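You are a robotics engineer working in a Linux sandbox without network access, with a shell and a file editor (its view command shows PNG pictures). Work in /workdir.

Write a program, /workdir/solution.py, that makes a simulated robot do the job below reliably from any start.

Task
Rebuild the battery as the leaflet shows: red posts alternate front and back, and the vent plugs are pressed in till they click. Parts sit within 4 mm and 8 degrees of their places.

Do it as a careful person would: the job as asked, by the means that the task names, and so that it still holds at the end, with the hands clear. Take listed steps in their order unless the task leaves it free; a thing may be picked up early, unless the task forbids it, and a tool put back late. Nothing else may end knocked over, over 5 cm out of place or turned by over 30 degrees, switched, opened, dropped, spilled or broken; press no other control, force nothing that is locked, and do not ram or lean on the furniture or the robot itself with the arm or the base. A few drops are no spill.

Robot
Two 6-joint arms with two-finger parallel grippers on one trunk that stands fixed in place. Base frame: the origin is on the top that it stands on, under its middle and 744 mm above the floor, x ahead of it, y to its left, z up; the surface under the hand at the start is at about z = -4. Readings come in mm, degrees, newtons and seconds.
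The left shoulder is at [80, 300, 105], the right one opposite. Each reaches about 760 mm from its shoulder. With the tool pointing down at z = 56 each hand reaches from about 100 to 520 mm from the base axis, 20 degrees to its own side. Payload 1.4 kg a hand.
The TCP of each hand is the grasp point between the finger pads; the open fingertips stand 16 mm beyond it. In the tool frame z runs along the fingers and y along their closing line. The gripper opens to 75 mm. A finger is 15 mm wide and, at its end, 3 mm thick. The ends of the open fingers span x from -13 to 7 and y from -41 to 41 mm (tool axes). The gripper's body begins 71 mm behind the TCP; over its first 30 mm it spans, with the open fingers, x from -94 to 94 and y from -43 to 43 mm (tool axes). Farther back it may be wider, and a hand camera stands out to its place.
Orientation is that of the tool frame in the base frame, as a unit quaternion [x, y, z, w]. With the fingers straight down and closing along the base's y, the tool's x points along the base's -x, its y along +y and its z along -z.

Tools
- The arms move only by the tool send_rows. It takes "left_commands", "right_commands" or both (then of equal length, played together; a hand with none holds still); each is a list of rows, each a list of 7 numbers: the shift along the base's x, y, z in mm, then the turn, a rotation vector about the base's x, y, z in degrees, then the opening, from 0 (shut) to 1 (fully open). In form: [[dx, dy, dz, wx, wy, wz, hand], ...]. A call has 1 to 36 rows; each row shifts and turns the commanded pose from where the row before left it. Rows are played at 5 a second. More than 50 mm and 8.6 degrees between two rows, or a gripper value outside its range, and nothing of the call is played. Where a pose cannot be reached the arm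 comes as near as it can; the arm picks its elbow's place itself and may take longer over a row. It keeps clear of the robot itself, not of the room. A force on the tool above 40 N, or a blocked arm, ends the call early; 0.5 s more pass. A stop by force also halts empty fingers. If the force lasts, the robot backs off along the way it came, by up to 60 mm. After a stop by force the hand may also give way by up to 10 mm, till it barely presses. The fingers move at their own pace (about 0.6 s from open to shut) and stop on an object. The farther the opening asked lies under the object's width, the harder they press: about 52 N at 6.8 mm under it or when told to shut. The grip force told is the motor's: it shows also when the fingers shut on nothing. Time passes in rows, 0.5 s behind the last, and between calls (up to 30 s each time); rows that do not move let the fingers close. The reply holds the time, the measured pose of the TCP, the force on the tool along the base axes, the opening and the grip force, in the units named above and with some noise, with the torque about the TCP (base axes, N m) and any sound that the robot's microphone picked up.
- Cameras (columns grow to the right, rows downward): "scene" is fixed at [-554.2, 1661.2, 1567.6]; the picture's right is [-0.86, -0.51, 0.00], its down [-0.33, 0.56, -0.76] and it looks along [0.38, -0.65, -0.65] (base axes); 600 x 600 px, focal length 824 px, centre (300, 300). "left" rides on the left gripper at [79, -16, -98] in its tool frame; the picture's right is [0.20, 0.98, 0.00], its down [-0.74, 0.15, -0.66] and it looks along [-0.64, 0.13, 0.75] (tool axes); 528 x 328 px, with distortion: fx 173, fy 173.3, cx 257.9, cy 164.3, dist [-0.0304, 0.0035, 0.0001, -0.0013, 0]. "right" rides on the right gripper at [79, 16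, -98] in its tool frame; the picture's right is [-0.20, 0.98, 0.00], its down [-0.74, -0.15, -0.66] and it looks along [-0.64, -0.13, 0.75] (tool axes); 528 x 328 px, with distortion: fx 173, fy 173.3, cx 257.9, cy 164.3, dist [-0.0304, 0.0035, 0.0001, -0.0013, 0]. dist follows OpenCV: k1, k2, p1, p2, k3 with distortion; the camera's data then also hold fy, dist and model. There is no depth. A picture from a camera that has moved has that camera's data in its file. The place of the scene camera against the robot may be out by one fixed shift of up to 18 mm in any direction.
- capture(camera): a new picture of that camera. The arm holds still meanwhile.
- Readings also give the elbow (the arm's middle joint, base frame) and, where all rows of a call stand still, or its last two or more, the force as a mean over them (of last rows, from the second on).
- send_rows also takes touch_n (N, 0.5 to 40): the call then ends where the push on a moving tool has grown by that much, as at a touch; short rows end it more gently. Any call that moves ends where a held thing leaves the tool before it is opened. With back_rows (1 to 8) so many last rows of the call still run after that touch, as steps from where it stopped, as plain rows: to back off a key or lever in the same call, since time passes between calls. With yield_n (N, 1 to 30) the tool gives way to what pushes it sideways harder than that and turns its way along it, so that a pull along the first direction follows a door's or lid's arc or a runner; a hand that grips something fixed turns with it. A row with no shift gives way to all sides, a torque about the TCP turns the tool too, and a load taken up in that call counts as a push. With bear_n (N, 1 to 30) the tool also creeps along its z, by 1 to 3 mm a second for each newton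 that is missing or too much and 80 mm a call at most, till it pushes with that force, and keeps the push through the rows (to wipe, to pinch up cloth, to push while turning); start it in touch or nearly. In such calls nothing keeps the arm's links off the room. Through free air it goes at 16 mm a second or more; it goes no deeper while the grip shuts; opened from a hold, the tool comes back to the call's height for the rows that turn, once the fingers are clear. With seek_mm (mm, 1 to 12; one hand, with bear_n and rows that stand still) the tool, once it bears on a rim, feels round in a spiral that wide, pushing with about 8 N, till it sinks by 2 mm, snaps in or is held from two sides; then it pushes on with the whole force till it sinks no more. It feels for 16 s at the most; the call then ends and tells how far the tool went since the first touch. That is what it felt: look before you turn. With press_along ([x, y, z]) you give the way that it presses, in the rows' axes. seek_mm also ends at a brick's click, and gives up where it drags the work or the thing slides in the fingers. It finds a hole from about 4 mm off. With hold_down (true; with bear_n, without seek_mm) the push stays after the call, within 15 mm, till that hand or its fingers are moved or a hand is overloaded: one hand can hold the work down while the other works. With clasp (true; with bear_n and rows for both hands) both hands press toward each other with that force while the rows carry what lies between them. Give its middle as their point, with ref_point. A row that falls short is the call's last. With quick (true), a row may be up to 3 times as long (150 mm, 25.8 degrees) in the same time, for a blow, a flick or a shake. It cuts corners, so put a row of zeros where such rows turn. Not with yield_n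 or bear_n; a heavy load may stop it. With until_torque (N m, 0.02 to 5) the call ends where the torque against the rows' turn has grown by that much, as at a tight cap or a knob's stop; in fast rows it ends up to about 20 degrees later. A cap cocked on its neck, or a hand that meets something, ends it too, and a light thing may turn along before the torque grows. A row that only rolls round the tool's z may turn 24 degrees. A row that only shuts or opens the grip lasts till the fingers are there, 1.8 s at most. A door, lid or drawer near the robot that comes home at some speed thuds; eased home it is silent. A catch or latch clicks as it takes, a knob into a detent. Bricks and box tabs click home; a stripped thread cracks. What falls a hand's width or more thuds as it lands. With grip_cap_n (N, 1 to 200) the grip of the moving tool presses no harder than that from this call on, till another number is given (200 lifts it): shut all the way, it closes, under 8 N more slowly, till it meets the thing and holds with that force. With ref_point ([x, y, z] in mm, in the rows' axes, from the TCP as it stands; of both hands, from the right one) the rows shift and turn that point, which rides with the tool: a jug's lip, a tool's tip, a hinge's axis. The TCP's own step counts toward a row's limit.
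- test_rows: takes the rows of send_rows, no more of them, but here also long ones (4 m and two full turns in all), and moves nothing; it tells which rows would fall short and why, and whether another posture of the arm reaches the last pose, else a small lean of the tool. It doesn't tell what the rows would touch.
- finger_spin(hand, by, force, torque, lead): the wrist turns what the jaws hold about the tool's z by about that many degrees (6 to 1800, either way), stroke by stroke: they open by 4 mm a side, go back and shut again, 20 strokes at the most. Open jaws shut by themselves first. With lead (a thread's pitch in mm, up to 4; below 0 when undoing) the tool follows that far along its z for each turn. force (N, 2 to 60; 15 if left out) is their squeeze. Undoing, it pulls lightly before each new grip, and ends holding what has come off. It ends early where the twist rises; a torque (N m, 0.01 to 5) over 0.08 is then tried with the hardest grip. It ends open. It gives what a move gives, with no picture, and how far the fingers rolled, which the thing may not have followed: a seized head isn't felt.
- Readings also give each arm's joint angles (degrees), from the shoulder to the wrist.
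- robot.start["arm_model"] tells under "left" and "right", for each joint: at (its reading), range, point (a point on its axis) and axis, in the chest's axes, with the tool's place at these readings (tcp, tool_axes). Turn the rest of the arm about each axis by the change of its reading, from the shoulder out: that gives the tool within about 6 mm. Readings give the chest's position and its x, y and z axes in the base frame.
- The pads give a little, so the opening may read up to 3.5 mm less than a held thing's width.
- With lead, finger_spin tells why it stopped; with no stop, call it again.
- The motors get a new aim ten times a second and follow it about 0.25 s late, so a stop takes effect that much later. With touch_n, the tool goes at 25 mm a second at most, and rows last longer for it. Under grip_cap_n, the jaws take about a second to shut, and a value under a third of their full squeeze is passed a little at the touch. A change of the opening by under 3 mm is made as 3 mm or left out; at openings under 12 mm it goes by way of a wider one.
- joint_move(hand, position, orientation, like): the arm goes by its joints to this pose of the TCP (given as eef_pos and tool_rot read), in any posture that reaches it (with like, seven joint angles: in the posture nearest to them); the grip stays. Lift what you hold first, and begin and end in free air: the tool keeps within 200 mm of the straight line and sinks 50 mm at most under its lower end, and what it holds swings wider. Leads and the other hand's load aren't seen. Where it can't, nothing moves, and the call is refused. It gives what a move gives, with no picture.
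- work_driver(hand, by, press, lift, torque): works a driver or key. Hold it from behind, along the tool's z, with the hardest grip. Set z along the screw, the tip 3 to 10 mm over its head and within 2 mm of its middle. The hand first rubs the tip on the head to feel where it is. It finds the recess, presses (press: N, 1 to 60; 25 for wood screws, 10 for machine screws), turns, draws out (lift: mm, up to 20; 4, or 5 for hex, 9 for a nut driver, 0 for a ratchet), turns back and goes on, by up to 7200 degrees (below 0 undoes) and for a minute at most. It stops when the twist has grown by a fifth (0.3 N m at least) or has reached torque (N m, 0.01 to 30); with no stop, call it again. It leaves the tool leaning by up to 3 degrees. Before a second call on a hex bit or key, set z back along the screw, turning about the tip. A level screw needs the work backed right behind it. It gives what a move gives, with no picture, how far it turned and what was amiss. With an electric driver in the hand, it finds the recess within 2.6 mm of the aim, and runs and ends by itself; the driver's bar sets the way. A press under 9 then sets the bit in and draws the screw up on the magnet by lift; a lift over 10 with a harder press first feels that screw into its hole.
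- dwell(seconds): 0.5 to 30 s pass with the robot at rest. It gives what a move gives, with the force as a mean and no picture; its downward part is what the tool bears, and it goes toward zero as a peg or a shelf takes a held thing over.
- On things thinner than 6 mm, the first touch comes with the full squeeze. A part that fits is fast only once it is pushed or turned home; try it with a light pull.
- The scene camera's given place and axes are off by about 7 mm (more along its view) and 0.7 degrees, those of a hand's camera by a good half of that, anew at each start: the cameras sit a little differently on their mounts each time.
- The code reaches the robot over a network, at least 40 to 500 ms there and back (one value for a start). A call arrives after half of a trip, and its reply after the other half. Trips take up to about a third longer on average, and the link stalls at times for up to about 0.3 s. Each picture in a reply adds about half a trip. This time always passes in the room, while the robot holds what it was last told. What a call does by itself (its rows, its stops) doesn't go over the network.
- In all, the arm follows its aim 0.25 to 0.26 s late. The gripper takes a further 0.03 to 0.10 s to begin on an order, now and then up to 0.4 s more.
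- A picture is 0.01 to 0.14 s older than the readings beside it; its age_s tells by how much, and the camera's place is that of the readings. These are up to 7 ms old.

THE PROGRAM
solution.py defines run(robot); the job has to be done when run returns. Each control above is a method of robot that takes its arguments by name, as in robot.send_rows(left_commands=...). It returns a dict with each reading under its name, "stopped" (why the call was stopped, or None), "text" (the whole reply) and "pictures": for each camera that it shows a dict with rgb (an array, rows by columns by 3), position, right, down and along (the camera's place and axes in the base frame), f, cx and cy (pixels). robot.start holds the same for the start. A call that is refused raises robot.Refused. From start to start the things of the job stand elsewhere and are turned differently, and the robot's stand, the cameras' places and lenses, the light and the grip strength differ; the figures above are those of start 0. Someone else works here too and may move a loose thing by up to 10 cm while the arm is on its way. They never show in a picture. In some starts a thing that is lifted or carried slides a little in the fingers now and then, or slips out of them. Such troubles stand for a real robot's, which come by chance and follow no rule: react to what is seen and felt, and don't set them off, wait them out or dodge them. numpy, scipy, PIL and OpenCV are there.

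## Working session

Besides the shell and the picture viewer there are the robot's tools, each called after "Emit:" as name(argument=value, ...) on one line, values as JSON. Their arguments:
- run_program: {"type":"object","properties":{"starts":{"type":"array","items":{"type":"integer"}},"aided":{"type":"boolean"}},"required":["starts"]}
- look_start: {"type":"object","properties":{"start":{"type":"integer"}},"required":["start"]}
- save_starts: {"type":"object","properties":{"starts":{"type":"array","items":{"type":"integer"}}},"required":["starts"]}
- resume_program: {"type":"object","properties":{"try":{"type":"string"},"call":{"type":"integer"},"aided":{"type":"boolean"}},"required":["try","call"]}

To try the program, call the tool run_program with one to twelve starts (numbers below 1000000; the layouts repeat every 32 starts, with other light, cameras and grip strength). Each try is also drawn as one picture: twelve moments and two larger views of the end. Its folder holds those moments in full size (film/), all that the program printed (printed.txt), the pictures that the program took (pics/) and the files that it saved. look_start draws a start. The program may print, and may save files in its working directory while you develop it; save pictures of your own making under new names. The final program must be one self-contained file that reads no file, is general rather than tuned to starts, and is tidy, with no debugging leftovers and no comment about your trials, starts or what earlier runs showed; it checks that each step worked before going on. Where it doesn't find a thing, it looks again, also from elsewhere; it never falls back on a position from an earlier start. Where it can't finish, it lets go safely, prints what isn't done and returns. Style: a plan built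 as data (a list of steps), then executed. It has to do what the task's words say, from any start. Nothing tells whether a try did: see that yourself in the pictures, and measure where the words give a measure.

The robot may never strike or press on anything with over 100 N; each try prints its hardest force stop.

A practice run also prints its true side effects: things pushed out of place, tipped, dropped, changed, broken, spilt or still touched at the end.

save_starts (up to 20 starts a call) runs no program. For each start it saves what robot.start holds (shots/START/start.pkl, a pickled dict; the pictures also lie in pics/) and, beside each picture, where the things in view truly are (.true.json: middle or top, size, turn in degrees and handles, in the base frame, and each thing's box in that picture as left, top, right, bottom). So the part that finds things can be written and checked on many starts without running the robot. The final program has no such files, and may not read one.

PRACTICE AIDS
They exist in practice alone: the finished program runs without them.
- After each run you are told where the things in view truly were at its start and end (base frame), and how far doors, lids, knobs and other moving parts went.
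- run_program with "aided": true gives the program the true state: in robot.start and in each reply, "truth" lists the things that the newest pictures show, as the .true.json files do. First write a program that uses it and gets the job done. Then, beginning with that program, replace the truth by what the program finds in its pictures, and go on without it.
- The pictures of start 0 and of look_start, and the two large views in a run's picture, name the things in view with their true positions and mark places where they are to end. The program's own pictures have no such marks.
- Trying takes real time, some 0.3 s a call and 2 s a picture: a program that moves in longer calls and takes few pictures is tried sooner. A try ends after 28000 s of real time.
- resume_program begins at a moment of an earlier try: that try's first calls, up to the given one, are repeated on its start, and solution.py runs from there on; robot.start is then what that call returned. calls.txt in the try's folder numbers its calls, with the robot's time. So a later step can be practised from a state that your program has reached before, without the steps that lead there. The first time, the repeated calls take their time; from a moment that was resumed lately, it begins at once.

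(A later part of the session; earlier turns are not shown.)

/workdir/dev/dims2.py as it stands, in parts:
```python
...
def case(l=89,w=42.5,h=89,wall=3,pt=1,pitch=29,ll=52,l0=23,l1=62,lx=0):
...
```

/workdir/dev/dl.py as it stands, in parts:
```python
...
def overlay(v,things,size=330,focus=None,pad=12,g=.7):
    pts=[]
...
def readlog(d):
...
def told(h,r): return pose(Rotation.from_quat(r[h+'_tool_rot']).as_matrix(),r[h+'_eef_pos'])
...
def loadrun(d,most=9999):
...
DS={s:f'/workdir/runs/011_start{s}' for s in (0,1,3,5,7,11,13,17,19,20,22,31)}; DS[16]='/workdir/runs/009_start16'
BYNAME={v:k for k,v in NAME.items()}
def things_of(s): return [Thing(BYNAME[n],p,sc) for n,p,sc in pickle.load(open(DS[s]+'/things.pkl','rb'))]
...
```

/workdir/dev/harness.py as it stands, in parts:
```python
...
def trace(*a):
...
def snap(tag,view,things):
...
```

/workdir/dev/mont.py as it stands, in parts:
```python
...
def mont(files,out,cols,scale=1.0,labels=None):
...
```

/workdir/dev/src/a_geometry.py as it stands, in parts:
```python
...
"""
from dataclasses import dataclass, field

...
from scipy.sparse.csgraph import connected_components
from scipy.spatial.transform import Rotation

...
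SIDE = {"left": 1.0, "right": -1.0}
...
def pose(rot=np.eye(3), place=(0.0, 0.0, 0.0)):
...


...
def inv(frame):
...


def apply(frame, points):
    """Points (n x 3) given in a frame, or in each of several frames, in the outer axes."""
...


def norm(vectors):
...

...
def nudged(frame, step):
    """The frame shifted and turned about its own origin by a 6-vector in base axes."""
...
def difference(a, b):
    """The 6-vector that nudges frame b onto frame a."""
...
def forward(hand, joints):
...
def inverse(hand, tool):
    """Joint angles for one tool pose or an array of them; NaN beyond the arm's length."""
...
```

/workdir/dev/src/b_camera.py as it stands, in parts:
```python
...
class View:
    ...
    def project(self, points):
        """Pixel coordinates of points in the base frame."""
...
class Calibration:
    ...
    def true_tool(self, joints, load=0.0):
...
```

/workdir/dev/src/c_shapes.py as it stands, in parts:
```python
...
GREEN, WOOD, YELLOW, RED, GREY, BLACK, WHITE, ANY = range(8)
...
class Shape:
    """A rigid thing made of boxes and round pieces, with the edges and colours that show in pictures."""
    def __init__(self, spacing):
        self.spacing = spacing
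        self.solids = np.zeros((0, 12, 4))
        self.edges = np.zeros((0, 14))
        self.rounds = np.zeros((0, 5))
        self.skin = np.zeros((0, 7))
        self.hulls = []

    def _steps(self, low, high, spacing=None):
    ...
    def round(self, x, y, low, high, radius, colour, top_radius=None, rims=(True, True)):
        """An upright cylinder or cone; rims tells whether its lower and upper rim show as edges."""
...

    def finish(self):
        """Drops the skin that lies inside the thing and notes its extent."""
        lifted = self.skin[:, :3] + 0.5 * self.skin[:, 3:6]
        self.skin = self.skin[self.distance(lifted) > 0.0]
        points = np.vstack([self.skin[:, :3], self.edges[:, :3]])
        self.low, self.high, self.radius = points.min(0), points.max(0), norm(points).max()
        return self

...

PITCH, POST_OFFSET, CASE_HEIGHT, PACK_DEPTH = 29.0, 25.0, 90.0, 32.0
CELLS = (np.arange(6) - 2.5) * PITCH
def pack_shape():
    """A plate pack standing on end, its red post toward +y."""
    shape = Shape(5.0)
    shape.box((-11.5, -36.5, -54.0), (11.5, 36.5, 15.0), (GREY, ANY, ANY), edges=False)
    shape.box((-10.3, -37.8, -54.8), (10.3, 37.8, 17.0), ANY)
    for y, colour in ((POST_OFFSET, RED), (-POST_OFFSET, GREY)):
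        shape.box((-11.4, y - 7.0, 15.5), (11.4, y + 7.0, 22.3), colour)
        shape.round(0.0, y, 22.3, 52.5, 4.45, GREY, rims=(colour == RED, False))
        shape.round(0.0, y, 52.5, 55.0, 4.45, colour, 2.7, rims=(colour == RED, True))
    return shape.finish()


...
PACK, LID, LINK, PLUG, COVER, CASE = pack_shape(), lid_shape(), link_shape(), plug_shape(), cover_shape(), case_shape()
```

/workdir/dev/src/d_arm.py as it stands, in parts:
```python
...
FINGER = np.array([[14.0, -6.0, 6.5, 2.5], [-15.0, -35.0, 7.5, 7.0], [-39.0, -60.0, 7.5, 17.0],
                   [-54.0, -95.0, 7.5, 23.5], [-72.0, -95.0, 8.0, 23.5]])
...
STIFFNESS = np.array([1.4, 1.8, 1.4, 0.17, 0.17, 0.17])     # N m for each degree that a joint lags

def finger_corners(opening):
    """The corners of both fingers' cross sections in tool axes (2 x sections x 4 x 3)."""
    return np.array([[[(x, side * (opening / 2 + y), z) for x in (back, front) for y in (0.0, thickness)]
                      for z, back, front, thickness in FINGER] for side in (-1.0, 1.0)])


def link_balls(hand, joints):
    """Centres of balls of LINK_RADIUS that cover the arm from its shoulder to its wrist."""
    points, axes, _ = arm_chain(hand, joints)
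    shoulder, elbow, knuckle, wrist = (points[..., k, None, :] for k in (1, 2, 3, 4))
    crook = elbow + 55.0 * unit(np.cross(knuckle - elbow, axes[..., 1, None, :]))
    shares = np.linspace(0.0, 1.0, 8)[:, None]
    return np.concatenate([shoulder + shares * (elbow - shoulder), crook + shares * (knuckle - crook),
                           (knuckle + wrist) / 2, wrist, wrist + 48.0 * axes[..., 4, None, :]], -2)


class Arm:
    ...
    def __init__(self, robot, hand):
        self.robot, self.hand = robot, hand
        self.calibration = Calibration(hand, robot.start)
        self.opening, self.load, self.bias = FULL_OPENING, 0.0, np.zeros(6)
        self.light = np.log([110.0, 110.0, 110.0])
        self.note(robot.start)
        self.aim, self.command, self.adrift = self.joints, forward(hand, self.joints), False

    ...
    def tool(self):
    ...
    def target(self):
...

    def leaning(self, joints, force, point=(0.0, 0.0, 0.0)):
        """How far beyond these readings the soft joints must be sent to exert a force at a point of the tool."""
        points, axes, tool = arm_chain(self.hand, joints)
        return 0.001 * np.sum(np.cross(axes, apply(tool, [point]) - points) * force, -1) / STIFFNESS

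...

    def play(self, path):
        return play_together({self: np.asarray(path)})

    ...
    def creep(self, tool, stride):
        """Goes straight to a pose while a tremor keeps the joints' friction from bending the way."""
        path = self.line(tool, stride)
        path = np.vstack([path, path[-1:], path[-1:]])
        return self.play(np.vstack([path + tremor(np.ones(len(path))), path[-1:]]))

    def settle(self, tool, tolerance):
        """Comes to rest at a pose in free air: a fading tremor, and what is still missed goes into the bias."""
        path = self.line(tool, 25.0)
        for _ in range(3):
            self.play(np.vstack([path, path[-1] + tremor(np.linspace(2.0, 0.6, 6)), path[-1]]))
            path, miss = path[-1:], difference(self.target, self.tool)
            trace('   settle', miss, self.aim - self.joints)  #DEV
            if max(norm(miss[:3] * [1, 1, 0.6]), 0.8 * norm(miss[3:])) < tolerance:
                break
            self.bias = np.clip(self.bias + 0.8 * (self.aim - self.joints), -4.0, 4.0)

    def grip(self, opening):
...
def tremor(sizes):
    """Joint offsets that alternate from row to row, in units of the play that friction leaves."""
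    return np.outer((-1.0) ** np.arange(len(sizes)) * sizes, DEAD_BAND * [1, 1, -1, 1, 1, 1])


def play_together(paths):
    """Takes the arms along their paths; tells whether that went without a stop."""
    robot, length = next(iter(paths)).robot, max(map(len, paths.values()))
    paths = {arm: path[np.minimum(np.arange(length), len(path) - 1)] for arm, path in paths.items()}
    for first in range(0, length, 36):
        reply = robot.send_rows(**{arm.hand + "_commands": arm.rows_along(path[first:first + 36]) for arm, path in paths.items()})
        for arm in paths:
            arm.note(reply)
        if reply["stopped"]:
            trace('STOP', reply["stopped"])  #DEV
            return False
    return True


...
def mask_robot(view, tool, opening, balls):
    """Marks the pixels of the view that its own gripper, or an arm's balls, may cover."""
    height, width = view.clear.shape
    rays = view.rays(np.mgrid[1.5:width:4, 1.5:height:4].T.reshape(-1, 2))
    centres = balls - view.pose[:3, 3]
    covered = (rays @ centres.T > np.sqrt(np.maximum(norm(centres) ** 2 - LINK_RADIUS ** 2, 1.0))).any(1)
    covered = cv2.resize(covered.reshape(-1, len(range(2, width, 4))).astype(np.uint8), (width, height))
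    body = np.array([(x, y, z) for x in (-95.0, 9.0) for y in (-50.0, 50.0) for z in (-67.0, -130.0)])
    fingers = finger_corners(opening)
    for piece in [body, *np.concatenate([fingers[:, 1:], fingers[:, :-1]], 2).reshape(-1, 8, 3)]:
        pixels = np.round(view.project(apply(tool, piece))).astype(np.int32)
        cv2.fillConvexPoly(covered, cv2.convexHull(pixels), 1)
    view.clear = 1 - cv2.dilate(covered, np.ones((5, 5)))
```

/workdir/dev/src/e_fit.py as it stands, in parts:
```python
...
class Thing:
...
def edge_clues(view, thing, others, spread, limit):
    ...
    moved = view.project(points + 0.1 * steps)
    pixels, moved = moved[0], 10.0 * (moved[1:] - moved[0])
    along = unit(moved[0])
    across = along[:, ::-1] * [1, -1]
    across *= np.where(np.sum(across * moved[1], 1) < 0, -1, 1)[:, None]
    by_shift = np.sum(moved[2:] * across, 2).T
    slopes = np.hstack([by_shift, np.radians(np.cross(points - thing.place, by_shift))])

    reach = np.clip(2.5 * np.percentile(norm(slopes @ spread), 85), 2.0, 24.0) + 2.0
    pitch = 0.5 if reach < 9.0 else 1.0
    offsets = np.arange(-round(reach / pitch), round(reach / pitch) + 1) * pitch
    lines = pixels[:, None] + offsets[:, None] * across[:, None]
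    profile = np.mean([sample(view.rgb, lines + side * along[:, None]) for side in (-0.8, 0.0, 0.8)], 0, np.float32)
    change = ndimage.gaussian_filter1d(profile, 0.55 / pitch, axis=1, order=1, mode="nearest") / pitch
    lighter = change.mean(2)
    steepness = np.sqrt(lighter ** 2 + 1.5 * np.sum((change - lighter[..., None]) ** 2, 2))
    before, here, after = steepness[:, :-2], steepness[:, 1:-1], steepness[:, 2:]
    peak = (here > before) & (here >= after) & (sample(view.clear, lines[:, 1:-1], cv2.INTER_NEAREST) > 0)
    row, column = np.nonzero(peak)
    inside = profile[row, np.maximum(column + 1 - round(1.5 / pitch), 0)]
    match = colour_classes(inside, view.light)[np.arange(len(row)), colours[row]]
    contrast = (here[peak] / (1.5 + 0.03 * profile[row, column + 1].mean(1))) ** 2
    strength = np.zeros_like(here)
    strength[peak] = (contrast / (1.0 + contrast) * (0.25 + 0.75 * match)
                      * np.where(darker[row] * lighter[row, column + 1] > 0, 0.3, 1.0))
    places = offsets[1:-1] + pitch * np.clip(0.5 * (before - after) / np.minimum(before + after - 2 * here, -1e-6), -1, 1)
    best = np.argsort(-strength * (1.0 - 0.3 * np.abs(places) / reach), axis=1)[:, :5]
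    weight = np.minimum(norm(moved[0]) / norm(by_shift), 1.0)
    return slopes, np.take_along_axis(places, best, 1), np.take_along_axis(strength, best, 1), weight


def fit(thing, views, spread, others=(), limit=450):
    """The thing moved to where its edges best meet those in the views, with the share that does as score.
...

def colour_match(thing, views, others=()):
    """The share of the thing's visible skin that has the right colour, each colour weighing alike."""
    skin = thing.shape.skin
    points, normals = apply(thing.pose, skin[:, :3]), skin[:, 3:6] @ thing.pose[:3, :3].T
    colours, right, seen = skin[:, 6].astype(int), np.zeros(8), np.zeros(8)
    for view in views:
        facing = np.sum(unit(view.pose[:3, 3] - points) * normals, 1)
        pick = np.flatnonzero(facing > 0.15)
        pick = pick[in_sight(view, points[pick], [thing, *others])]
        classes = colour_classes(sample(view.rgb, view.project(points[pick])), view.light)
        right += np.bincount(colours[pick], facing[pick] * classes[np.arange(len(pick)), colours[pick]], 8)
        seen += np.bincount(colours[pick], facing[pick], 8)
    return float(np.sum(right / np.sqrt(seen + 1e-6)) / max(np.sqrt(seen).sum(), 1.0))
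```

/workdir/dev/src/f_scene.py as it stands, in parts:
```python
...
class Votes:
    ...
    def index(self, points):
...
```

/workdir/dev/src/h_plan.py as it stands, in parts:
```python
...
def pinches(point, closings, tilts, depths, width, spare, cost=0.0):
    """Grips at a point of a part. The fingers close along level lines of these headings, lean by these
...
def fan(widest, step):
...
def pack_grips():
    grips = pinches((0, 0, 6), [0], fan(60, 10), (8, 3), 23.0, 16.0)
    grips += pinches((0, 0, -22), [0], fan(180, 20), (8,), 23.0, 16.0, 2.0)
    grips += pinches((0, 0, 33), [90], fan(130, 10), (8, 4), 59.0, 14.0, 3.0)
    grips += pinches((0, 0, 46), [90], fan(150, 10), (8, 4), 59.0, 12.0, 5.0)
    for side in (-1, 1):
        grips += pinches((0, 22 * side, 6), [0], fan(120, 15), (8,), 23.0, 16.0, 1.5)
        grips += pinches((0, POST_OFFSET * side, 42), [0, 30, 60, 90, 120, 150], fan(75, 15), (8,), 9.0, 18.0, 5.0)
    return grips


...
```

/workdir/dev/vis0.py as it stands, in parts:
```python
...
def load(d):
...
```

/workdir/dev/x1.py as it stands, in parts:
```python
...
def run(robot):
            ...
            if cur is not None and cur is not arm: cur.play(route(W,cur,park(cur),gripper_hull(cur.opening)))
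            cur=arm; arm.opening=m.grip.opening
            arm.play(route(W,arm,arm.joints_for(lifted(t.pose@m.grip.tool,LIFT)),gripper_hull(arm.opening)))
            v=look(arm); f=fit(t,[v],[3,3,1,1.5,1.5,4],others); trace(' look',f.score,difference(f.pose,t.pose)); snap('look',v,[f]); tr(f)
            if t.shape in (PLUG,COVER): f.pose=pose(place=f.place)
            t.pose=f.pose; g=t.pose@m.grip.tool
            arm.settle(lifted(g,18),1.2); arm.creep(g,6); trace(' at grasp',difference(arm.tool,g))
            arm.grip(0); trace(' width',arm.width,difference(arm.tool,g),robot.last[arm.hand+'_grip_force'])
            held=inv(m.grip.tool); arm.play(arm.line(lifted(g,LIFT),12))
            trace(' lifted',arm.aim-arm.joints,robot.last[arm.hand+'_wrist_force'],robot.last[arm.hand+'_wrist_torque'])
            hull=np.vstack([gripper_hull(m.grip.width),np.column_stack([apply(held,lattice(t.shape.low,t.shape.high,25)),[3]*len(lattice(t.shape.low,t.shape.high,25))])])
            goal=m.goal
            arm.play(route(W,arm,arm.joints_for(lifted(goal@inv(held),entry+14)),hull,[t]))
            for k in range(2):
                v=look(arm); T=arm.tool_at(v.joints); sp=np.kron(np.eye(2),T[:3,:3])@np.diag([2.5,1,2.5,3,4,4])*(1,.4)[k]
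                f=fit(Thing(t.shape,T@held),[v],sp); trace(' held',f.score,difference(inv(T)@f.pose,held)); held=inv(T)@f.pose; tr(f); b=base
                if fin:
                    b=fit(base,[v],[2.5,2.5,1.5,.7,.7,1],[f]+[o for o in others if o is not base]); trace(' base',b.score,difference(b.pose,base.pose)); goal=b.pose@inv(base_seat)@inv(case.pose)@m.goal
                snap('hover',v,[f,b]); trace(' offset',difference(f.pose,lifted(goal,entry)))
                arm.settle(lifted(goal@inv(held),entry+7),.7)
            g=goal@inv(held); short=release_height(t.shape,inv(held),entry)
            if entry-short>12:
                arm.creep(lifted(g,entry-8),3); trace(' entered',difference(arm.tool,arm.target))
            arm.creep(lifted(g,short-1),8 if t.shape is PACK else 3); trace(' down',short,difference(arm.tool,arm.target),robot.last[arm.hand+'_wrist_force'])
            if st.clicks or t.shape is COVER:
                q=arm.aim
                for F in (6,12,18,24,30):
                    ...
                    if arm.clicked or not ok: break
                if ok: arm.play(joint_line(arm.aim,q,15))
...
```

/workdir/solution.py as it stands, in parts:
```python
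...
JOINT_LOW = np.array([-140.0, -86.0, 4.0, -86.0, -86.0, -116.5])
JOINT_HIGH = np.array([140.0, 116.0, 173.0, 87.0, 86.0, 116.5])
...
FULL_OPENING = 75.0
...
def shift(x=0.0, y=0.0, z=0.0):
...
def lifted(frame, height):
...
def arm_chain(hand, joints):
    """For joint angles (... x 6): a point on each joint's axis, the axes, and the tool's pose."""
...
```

View /workdir/view/a.png

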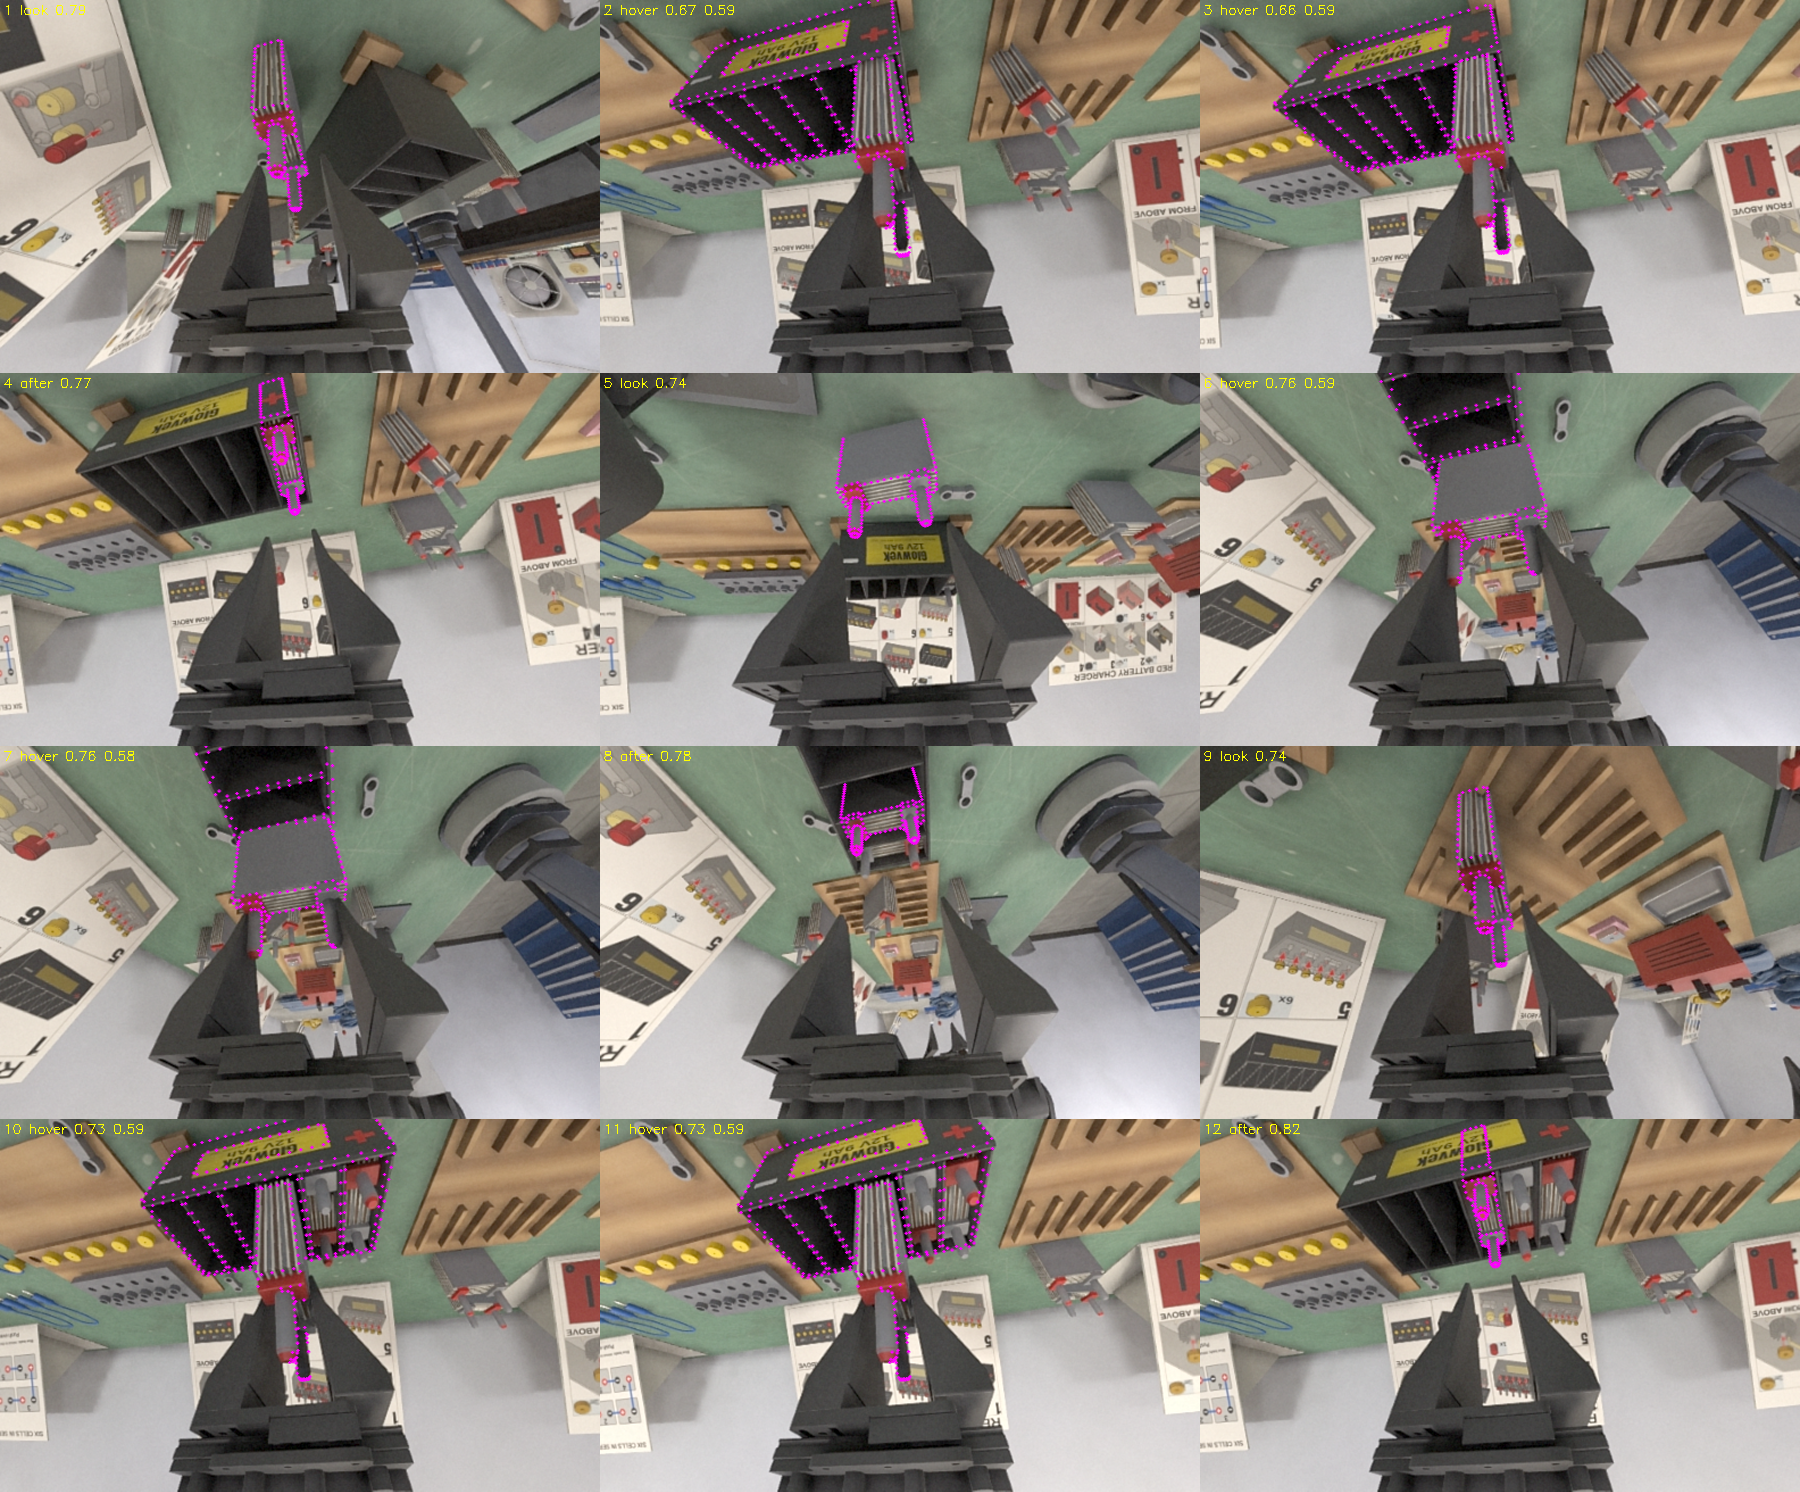

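```bash
cd /workdir/dev; tail -n +76 ../runs/012_start16/trace.txt | cut -c1-130 | grep -v 'base\|offset' | head -70; cat > q9.py <<'E'
from dl import *
L=readlog('/workdir/runs/012_start16'); h='right'; C=forward(h,inverse(h,told(h,L[0][2])))
for i,(n,kw,r) in enumerate(L[:19]):
    if n!='send_rows': continue
    for row in kw.get(h+'_commands',[]): C=nudged(C,row[:6])
    print(i,inverse(h,C).round(1),(inverse(h,told(h,r))-inverse(h,C)).round(1),r[h+'_wrist_force'])
print(L[10][2]['text'])
E
python q9.py
```

```text
62/12 t123    truth lead plate pack [-15.0  -1.7 -29.0] -83.00 0 mine [-15.2  -0.7 -30.4]
62/12 t123 == plate pack of cell 4 right 23.00 5.79 True
64/13 t129  look 0.78 [-0.1  0.8 -0.5  0.1 -0.3 -0.3]
64/13 t129    truth lead plate pack [-258.3 -106.1  -35.0] -174.00 0 mine [-259.1 -106.1  -35.2]
65/13 t131    settle [ 0.8  1.9  1.1  0.1 -0.0 -0.1] [-0.1  0.4 -0.8  0.3 -0.0  0.0]
66/13 t134    settle [ 0.6 -0.1 -0.0  0.1 -0.1 -0.1] [-0.0 -0.1  0.2 -0.2 -0.1 -0.0]
67/13 t136  at grasp [-0.0  2.3  3.6  0.6 -0.0  0.2]
68/13 t137  width 23.90 [-0.5  2.4  3.5  0.6 -0.2  0.3] 52.10
69/13 t138  lifted [-0.1 -0.4 -1.1 -0.3 -0.0 -0.2] [-1.8, -6.7, -6.1] [0.08, 0.01, 0.04]
71/14 t144  held 0.56 [-0.3  0.4  1.7 -0.3  2.9  0.1]
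71/14 t144    truth lead plate pack [13.8 -5.2 56.0] 98.00 2 mine [14.5 -0.4 60.9]
72/14 t146    settle [ 5.1  0.5 -1.0  0.1 -1.2 -0.3] [-0.2 -0.0  0.4 -1.3 -0.8  0.1]
73/14 t149    settle [ 4.1  1.6 -1.1 -0.1 -0.8 -0.2] [ 0.0  0.4  0.1 -0.9 -0.7  0.0]
74/14 t151    settle [ 3.8  0.7 -0.7 -0.0 -0.7 -0.4] [-0.1  0.2  0.0 -0.7 -0.6 -0.1]
75/15 t151  held 0.53 [-0.2 -0.1  0.8 -0.1  0.9 -0.0]
75/15 t151    truth lead plate pack [14.3 -9.3 58.0] 97.00 2 mine [15.0 -3.7 62.0]
76/15 t154    settle [ 2.1  1.2 -0.1  0.2 -1.0 -0.1] [ 0.2 -0.2  0.4 -0.9 -0.7 -0.2]
77/15 t156    settle [ 2.3  1.1 -0.4  0.1 -0.4 -0.1] [-0.1  0.2  0.0 -0.5 -0.2 -0.0]
78/15 t158    settle [ 2.0  0.4 -0.3  0.3 -0.4 -0.3] [-0.2 -0.1  0.2 -0.6 -0.1 -0.1]
79/15 t160  entered [10.5  0.6  5.8  0.4 -3.0 -0.6]
80/15 t163  down 36.40 [23.4  3.7 27.2  2.1 -8.0 -0.5] [-1.6, -2.2, 10.0]
83/16 t166  after 0.48 [ 0.6 -1.2 -1.0 -1.3  1.0 -0.1]
83/16 t166 == plate pack of cell 5 left 59.00 9.79 True
86/17 t175  look 0.73 [-1.1  0.2 -0.9 -0.1 -0.2 -0.1]
86/17 t175    truth lead plate pack [-262.0  170.3  -35.0] 6.00 0 mine [-262.3  169.3  -35.9]
87/17 t177    settle [ 0.2 -0.5  1.4 -0.1 -0.3 -0.0] [-0.0 -0.2  0.0 -0.1 -0.0  0.1]
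88/17 t179  at grasp [-1.0  1.3 -0.2 -0.0  0.1  0.2]
89/17 t181  width 63.50 [-1.2  0.8 -0.2  0.0  0.1  0.1] 51.60
90/17 t182  lifted [ 0.0 -0.8 -2.1 -1.1  0.1 -0.1] [-2.9, 1.0, -6.2] [0.03, -0.04, 0.02]
92/18 t188  held 0.34 [ 2.6 -1.8  3.8  2.2  4.9 -4.9]
93/18 t191    settle [ 11.9 -15.6   4.4  -3.0  -3.1  -0.8] [-0.0  0.8 -0.8 -4.0  0.6 -1.2]
94/18 t193    settle [ 11.5 -13.8   4.8  -3.0  -2.6  -0.1] [ 0.1  0.6 -0.6 -3.8  0.6 -0.5]
95/18 t196 STOP stopped in row 8 (left hand): the held thing left the tool; the commanded pose is now the measured one
95/18 t196    settle [0.0 0.0 0.0 0.0 0.0 0.0] [0.0 0.0 0.0 0.0 0.0 0.0]
96/19 t196  held 0.21 [ 0.7  0.1  0.4  0.2  0.2 -0.7]
97/19 t198    settle [-14.8  13.9  -3.1   2.7   3.4   0.3] [-0.2 -0.9  0.4  4.3 -1.0  1.3]
98/19 t200    settle [-3.2  4.5  1.5  0.3  0.9  0.2] [ 0.2 -0.6  0.3  0.9 -0.6  0.4]
99/19 t203    settle [-0.6  0.4 -0.7  0.2  0.0 -0.0] [-0.1 -0.0  0.1  0.1  0.1  0.0]
100/19 t205  entered [-0.6 -0.0 -0.6  0.1  0.0 -0.2]
101/19 t209  down 6.55 [  5.9 -15.8  24.3  -5.3  -2.2  -0.5] [-1.3, 0.7, 1.1]
105/20 t213  after 0.40 [-2.4  0.2 -0.0 -0.5  0.1  0.0]
105/20 t213 == plate pack of cell 6 left 9.00 16.72 True
107/21 t219  look 0.75 [-0.1  2.0 -0.9  0.5 -0.3  0.3]
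107/21 t219    truth lead plate pack [-299.2  229.3  -35.0] 175.00 0 mine [-300.8  229.4  -35.5]
108/21 t222    settle [ 1.5  0.2  3.9 -0.3 -0.8  0.0] [ 0.1 -0.5  0.0 -0.4  0.1 -0.1]
109/21 t224    settle [-0.7 -0.5  0.1  0.2  0.1  0.1] [-0.2  0.1 -0.2  0.5  0.2  0.3]
110/21 t226  at grasp [ 0.3  0.9  3.8 -0.1 -0.4  0.2]
111/21 t228  width 8.40 [ 0.6  0.8  4.0 -0.2 -0.4  0.1] 52.40
112/21 t229  lifted [-0.0  0.1 -1.4  0.1  1.5 -0.0] [-2.1, 0.9, -6.2] [-0.06, -0.09, 0.02]
114/22 t233  held 0.50 [-0.5  1.7  2.7 -1.0 -1.7 -2.5]
114/22 t233    truth lead plate pack [-2.9 64.3 76.0] 115.00 22 mine [ 2.7 54.7 69.1]
115/22 t236    settle [-41.5 -64.8  -0.2 -13.9   6.2  -6.1] [ -3.8   0.3  -1.0  -8.8 -10.2   3.4]
116/22 t238    settle [-33.8 -61.2  -2.7 -14.3   7.1  -5.3] [ -2.4  -0.1   0.1  -9.8 -11.2   3.2]
117/22 t240    settle [-27.4 -59.7  -5.0 -14.0   7.7  -5.3] [ -1.4   0.3  -0.1 -10.2 -12.1   2.2]
118/23 t240  held 0.45 [ 0.3  0.1  0.5 -0.2  0.5 -1.3]
119/23 t243    settle [-25.4 -61.3  -3.6 -14.7   7.5  -5.3] [ -1.2   0.3  -0.1 -10.9 -12.0   2.3]
120/23 t245    settle [-24.1 -61.2  -4.1 -14.5   7.6  -5.2] [ -1.0   0.7  -0.8 -10.5 -12.0   2.3]
121/23 t248    settle [-24.4 -58.6  -4.3 -14.6   7.7  -5.2] [ -0.9  -0.3   0.9 -11.2 -12.2   2.3]
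122/23 t250  entered [26.8 54.2 18.5 11.7 -9.5  5.4]
123/23 t253 STOP stopped in row 12 (left hand): the held thing left the tool; the commanded pose is now the measured one
123/23 t253  down 0.52 [0.0 0.0 0.0 0.0 0.0 0.0] [-0.9, -1.1, 1.0]
1 [-75.   0.  80.  80.   0.   0.] [ 0.  -0.2 -0.3  0.4 -0.3 -0.1] [0.3, 2.2, -1.5]
2 [27.2 23.9 80.5 79.7 19.9 99.2] [-0.6 -0.  -0.1  0.7 -0.2  0.1] [2.1, 0.2, 0.7]
4 [27.3 24.4 83.8 76.3 19.9 99.6] [-0.2 -0.1 -0.   0.1  0.1  0.1] [-1.8, -0.3, 0.2]
5 [27.3 24.8 87.3 72.4 19.9 99.5] [-0.1 -0.1 -0.5  0.3  0.2  0.1] [3.7, 0.9, 1.8]
6 [27.3 24.8 87.3 72.4 19.9 99.5] [-0.  -0.  -0.6  0.5  0.2  0. ] [-0.3, 0.2, -0.1]
7 [27.3 24.2 80.2 80.1 19.9 99.6] [-0.2  0.5  1.5 -0.7  0.2  0. ] [-7.1, -3.2, -6.8]
8 [ 55.7  12.5  80.1  74.  -14.7 -49.4] [-0.1  1.7  0.6 -0.1  0.5  0.2] [3.4, 3.4, -1.2]
10 [ 53.2  13.7  79.4  74.7 -10.2 -47.4] [ 0.2  0.6  1.  -0.7 -0.6 -0.3] [1.5, 3.1, -2.6]
11 [ 53.1  13.3  78.6  75.3  -9.8 -47.2] [ 0.2  1.2  0.9 -0.1 -0.2  0. ] [1.8, 1.1, -3.4]
12 [ 53.1  12.7  78.6  74.9 -10.  -47.4] [-0.2  1.3  1.2  0.1  0.   0. ] [3.5, 5.2, -0.8]
14 [ 53.7  11.5  79.2  74.  -11.3 -47.8] [0.  1.1 1.1 0.3 0.2 0.2] [-0.1, -0.5, -3.8]
15 [ 53.6  11.6  79.2  73.7 -11.5 -47.9] [0.  1.1 0.9 0.8 0.1 0.2] [-0.6, -0.1, -4.1]
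16 [ 53.6  11.7  79.4  73.3 -11.5 -47.9] [ 0.1  0.9  1.1  0.7  0.  -0.2] [1.0, -1.0, -5.2]
17 [ 53.6  11.3  83.3  69.7 -11.4 -47.7] [-0.1  1.1  0.9  0.7 -0.1 -0. ] [2.8, 5.2, -0.8]
18 [ 53.7  10.9  94.2  59.2 -11.4 -47.8] [0.  0.8 1.1 0.4 0.1 0. ] [0.2, 0.3, -1.7]
clock: 27.3
left_eef_pos: [135.6, 578.5, 227.7]
left_tool_rot: [-0.6, 0.782, 0.105, 0.132]
left_wrist_force: [0.0, -1.5, -2.7]
left_wrist_torque: [-0.04, 0.02, 0.03]
left_grip_width: 75.0
left_grip_force: 0.0
left_joint angles: [-74.6, -0.3, 0.0, 80.7, 80.2, 90.4, 0.3]
left_elbow: [64.9, 317.8, 368.9]
right_eef_pos: [269.7, -16.5, 155.4]
right_tool_rot: [-0.04, 0.99, 0.015, 0.134]
right_wrist_force: [1.5, 3.1, -2.6]
right_wrist_torque: [-0.01, -0.04, -0.02]
right_grip_width: 23.9
right_grip_force: 52.0
right_joint angles: [53.4, 14.3, 0.0, 80.6, 73.9, 100.8, 47.6]
right_elbow: [111.2, -232.0, 360.9]
right joints allow a turn about the tool's z of: [70.0, -170.0]
chest position: [-0.1, 0.0, 105.1]
chest axes: [[1.0, 0.0, 0.0], [0.0, 1.0, 0.0], [0.0, 0.0, 1.0]]
```

```bash
cd /workdir/dev; python - <<'E'
s=open('src/d_arm.py').read()
a=s.index("def finger_corners"); b=s.index("def link_balls")
s=s[:a]+'''def gripper_shape(opening):
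    """The gripper's body and fingers in tool axes, as far as they hide things."""
    shape = Shape(0.0)
    shape.wedge(np.array([(x, y, z) for x in (-95.0, 9.0) for y in (-50.0, 50.0) for z in (-67.0, -130.0)]))
    for side in (-1.0, 1.0):
        sections = [[(x, side * (opening / 2 + y), z) for x in (back, front) for y in (0.0, thickness)]
                    for z, back, front, thickness in FINGER]
        for near, far in zip(sections, sections[1:]):
            shape.wedge(np.array(near + far))
    return shape


'''+s[b:]
a=s.index("    body = np.array([(x, y, z) for x in (-95.0, 9.0)")
s=s[:a]+'''    for corners in gripper_shape(opening).hulls:
        cv2.fillConvexPoly(covered, cv2.convexHull(np.round(view.project(apply(tool, corners))).astype(np.int32)), 1)
    view.clear = 1 - cv2.dilate(covered, np.ones((5, 5)))
'''
open('src/d_arm.py','w').write(s)
s=open('src/c_shapes.py').read()
s=s.replace('''    def finish(self):''','''    def wedge(self, corners):
        """A solid with eight corners that only hides what is behind it."""
        self.solids = np.vstack([self.solids, [np.resize(ConvexHull(corners).equations * [1, 1, 1, -1], (12, 4))]])
        self.hulls.append(corners)
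        self.radius = max(self.radius, norm(corners).max())

    def finish(self):''').replace("        self.hulls = []\n","        self.hulls, self.radius = [], 0.0\n")
open('src/c_shapes.py','w').write(s)
s=open('src/a_geometry.py').read().replace("from scipy.spatial.transform","from scipy.spatial import ConvexHull\nfrom scipy.spatial.transform").replace("from dataclasses","from copy import copy\nfrom dataclasses"); open('src/a_geometry.py','w').write(s)
E
cat >> dl.py <<'E'
def snaps(d):
    f=open(d+'/snaps.pkl','rb'); out=[]
    while True:
        try: tag,n,P,fo,c,di,cl,th=pickle.load(f)
        except EOFError: return out
        out.append((tag,n,P,[Thing(BYNAME[a],b,s) for a,b,s in th]))
E
cat > q10.py <<'E'
from dl import *
d='/workdir/runs/012_start16'; vs,cal=loadrun(d); Ps,err,G=pickle.load(open(DS[16]+'/cal.pkl','rb')); ims=[]
caps=[r for n,kw,r in readlog(d) if n=='capture']
for h in SIDE: cal[h].errors=err[h]
for tag,n,P,T in snaps(d):
    if tag!='hover' or n>15: continue
    v=vs[n-1]; tool=P@inv(cal[v.hand].mount); held=inv(tool)@T[0].pose; tool=cal[v.hand].true_tool(v.joints,.5); v.pose=tool@cal[v.hand].mount
    g=Thing(gripper_shape(v.opening),tool); sp=np.kron(np.eye(2),tool[:3,:3])@np.diag([2.5,1,2.5,3,4,4])
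    f=fit(Thing(PACK,tool@held),[v],sp,[g]); f=fit(f,[v],sp/2,[g]); case=things_of(16)[0]; case.pose[2,3]=90; b=fit(case,[v],[2.5,2.5,1.5,.7,.7,1],[f,g])
    tr=min([apply(inv(G),[x['centre']])[0] for x in caps[n-1]['truth']],key=lambda p:norm(p-f.place))
    print(n,'%.2f'%f.score,'err',f.place-tr,'case',difference(b.pose,case.pose),'held',(inv(tool)@f.pose)[1].round(3))
    if n in (2,6,10,14): ims.append(overlay(v,[f],600,pad=10))
mont(ims[:1]+ims[2:],'/workdir/view/a.png',3,1)
E
python q10.py
```

```text
2 0.70 err [-0.72 -0.21  0.59] case [-2.44 -0.55  0.76  0.25  0.11  0.18] held [1.   0.   0.01 0.63]
3 0.73 err [ 0.48 -1.1   0.48] case [-1.22 -2.02  0.21  0.35  0.2   0.1 ] held [1.   0.   0.01 0.54]
6 0.73 err [ 1.15 -0.49 -1.43] case [-0.94 -2.14 -0.54 -0.45 -0.23 -0.1 ] held [ 0.02 -1.    0.01  0.86]
7 0.74 err [-0.43 -0.82 -0.93] case [-1.6  -1.39 -0.31  0.51  0.45  0.01] held [ 0.01 -1.    0.    1.05]
10 0.72 err [ 3.   -0.44 -0.71] case [-0.64 -0.67  0.1   0.06  0.09  0.15] held [1.   0.   0.01 0.66]
11 0.70 err [ 1.68 -0.04 -1.46] case [-1.66 -0.37 -0.72  0.1   0.21  0.43] held [1.   0.   0.01 0.66]
14 0.50 err [ 4.27 -0.31  4.11] case [-0.89 -0.03 -1.19 -0.46  0.13 -0.12] held [-1.    0.01 -0.02  0.54]
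15 0.49 err [ 3.8  -0.26  4.95] case [-1.28  0.12 -1.55 -0.34  0.22  0.02] held [-1.    0.01 -0.01  0.53]
```

View /workdir/view/a.png

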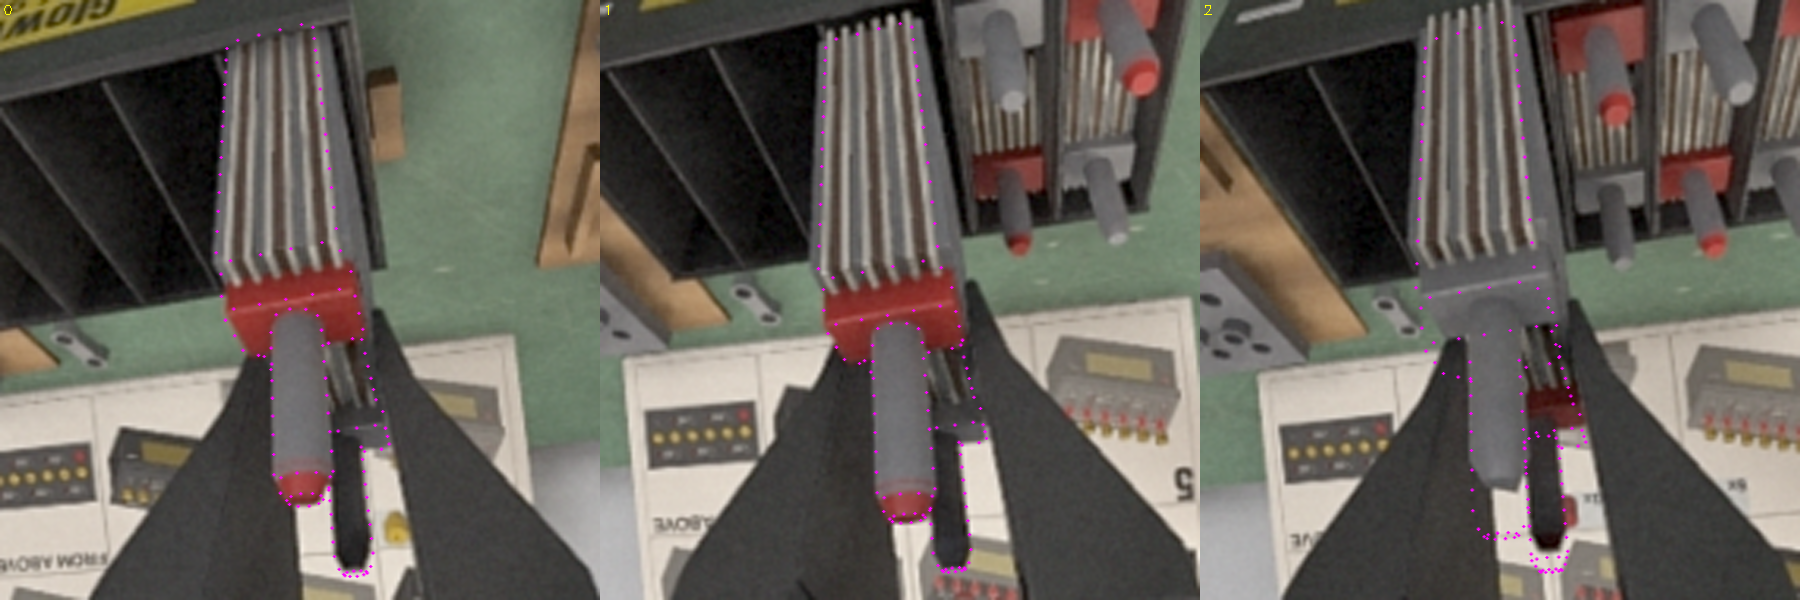

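```bash
cd /workdir/dev; python - <<'E'
s=open('src/e_fit.py').read()
s=s.replace("""    reach = np.clip(2.5 * np.percentile(norm(slopes @ spread), 85), 2.0, 24.0) + 2.0
""","""    reaches = np.clip(2.5 * norm(slopes @ spread), 2.0, 24.0) + 2.0
    reach = np.percentile(reaches, 95)
""").replace("np.argsort(-strength * (1.0 - 0.3 * np.abs(places) / reach), axis=1)","np.argsort(-strength / (1.0 + 0.6 * (places / reaches[:, None]) ** 2), axis=1)")
s=s.replace('''def colour_match(''','''def search(thing, views, spread, others=(), good=0.62, starts=8):
    """Like fit, but tried again from poses round about until the score is good, and polished."""
    spread = np.diag(spread) if np.ndim(spread) == 1 else spread
    best, chance = fit(thing, views, spread, others), np.random.default_rng(1)
    for k in range(starts):
        if best.score < good:
            start = nudged(thing.pose, spread @ chance.normal(size=spread.shape[1]) * (0.6 + 0.15 * k))
            best = max(best, fit(Thing(thing.shape, start), views, spread, others), key=lambda each: each.score)
    return max(best, fit(best, views, 0.5 * spread, others), key=lambda each: each.score - 0.03 * (each is best))


def colour_match(''')
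open('src/e_fit.py','w').write(s)
s=open('src/c_shapes.py').read()
s=s.replace("""    for y, colour in ((POST_OFFSET, RED), (-POST_OFFSET, GREY)):
""","""    shape.spacing = 3.0
    for y, colour in ((POST_OFFSET, RED), (-POST_OFFSET, GREY)):
""")
open('src/c_shapes.py','w').write(s)
s=open('q10.py').read().replace("f=fit(Thing(PACK,tool@held),[v],sp,[g]); f=fit(f,[v],sp/2,[g])","f=search(Thing(PACK,tool@held),[v],sp,[g],.9)").replace("[2.5,1,2.5,3,4,4]","[2.5,.5,2.5,1,3,1]").replace("'held',(inv(tool)@f.pose)[1].round(3)","'bottom',apply(inv(tool)@f.pose,[[0,0,-55]])[0]").replace("600,pad","420,pad")
open('q10.py','w').write(s)
E
python q10.py
```

```text
2 0.70 err [-0.74 -0.1   0.51] case [-2.42 -0.58  0.73  0.25  0.11  0.18] bottom [22.4   0.18 67.46]
3 0.72 err [ 0.29 -0.89  0.43] case [-1.27 -1.94  0.34  0.37  0.19  0.11] bottom [22.86  0.28 67.56]
6 0.72 err [ 1.16 -0.48 -1.48] case [-0.94 -2.14 -0.54 -0.45 -0.23 -0.1 ] bottom [27.57  0.39 89.26]
7 0.74 err [-0.44 -0.86 -0.95] case [-1.59 -1.38 -0.33  0.52  0.44  0.  ] bottom [28.26  0.94 88.9 ]
10 0.69 err [ 3.02 -0.44 -0.74] case [-0.64 -0.67  0.1   0.07  0.09  0.15] bottom [17.48  0.1  63.86]
11 0.70 err [ 1.75 -0.06 -1.49] case [-1.66 -0.37 -0.72  0.1   0.21  0.43] bottom [17.36  0.1  64.01]
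14 0.64 err [-0.65 -1.09 -0.13] case [-0.88 -0.   -1.22 -0.48  0.12 -0.14] bottom [26.34 -0.36 67.55]
15 0.64 err [-0.11 -0.99 -0.92] case [-1.28  0.17 -1.58 -0.37  0.21 -0.02] bottom [26.89 -0.64 67.48]
```

```bash
cd /workdir/dev; python - <<'E'
s=open('src/d_arm.py').read()
a=s.index("    def leaning("); b=s.index("    def play(self")
s=s[:a]+'''    def leaning(self, joints, newtons):
        """How far beyond these readings the soft joints must be sent to push the held part up so hard."""
        points, axes, tool = arm_chain(self.hand, joints)
        return 0.001 * newtons * np.cross(axes, apply(tool, self.held[None, :3, 3]) - points)[..., 2] / STIFFNESS

    def rows_along(self, path):
        sent = np.clip(path + self.bias + self.leaning(path, 9.81 * self.load), JOINT_LOW - 2.0, JOINT_HIGH + 2.0)
        commands = forward(self.hand, sent)
        steps = difference(commands, np.concatenate([[self.command], commands[:-1]]))
        pieces = np.maximum(norm(steps[:, :3]) / 49.0, norm(steps[:, 3:]) / 8.4).astype(int) + 1
        self.aim, self.command = path[-1], commands[-1]
        return np.repeat(steps / pieces[:, None], pieces, 0)

'''+s[b:]
a=s.index("    robot, length = next(iter"); b=s.index("        for arm in paths:\n            arm.note")
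s=s[:a]+'''    robot, steps = next(iter(paths)).robot, {arm: arm.rows_along(path) for arm, path in paths.items()}
    rows = {arm: np.zeros((max(map(len, steps.values())), 7)) for arm in paths}
    for arm, table in rows.items():
        table[:len(steps[arm]), :6], table[:, 6] = steps[arm], min(arm.opening / FULL_OPENING, 1.0)
    for first in range(0, len(table), 36):
        reply = robot.send_rows(**{arm.hand + "_commands": table[first:first + 36].tolist() for arm, table in rows.items()})
'''+s[b:]
s=s.replace("self.opening, self.load, self.bias = FULL_OPENING, 0.0, np.zeros(6)","self.opening, self.load, self.held, self.bias = FULL_OPENING, 0.0, np.eye(4), np.zeros(6)")
s=s.replace("""        path = np.vstack([path, path[-1:], path[-1:]])
        return self.play(np.vstack([path + tremor(np.ones(len(path))), path[-1:]]))
""","""        sizes = np.append(np.ones(len(path)), [1.0, 0.9, 0.7, 0.5, 0.0])
        return self.play(np.vstack([path, [path[-1]] * 5]) + tremor(sizes))
""").replace("(-1.0) ** np.arange(len(sizes)) * sizes","(-1.0) ** np.arange(len(sizes), 0, -1) * sizes")
s=s.replace("for _ in range(3):\n            self.play(np.vstack([path, path[-1] + tremor(np.linspace(2.0, 0.6, 6)), path[-1]]))","for gain in (0.7, 0.5, 0.4):\n            self.play(np.vstack([path, path[-1] + tremor([2.0, 1.7, 1.4, 1.1, 0.85, 0.6, 0.0])]))").replace("self.bias + 0.8 * (self.aim - self.joints), -4.0, 4.0","self.bias + gain * (self.aim - self.joints), -2.0, 2.0")
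open('src/d_arm.py','w').write(s)
s=open('src/h_plan.py').read()
s=s.replace("pinches((0, 0, 33), [90], fan(130, 10), (8, 4), 59.0, 14.0, 3.0)","pinches((0, 0, 36), [90], fan(130, 10), (8,), 59.0, 14.0, 4.0)").replace("fan(150, 10), (8, 4), 59.0, 12.0, 5.0)","fan(150, 10), (8,), 59.0, 12.0, 7.0)")
s=s.replace("        grips += pinches((0, POST_OFFSET * side, 42), [0, 30, 60, 90, 120, 150], fan(75, 15), (8,), 9.0, 18.0, 5.0)\n","")
open('src/h_plan.py','w').write(s)
s=open('src/c_shapes.py').read().replace("90.0, 32.0","90.0, 29.5"); open('src/c_shapes.py','w').write(s)
s=open('src/i_steps.py').read().replace("87.0)","85.0)").replace("23.0))","26.0))").replace("19.0)","21.5)"); open('src/i_steps.py','w').write(s)
s=open('x1.py').read()
s=s.replace("held=inv(m.grip.tool); arm.play(","held=inv(arm.tool)@t.pose; arm.held=held; arm.load={PACK:.5,LID:.1}.get(t.shape,0); arm.play(")
s=s.replace("""f=fit(Thing(t.shape,T@held),[v],sp);""","""bare=copy(v); bare.clear=v.clear|1; f=search(Thing(t.shape,T@held),[bare],sp,[Thing(gripper_shape(arm.width),T)]);""").replace("[2.5,1,2.5,3,4,4])*(1,.4)[k]","[1.5,1.5,1.5,1.5,2,2])*(1,.6)[k]").replace("snap('hover',v,","snap('hover',bare,")
s=s.replace("entry+7),.7)","entry+9),(2,.9)[k])").replace("entry+14)),hull","entry+16)),hull")
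s=s.replace("""                arm.creep(lifted(g,entry-8),3); trace(' entered',difference(arm.tool,arm.target))
""","""              for o in ((0,0),(0,2.5),(0,-2.5),(2,0),(-2,0),(0,4.5),(0,-4.5)):
                g=goal@shift(*o)@inv(held)
                if any(o): arm.settle(lifted(g,entry+9),1.5)
                arm.creep(lifted(g,entry-8),3); e=difference(arm.tool@held,arm.target@held); trace(' entered',o,e)
                if e[2]<3 and norm(e[:2])<4: break
""")
open('x1.py','w').write(s)
E
cat src/*.py harness.py x1.py > ../solution.py
```

```text
(no output)
```

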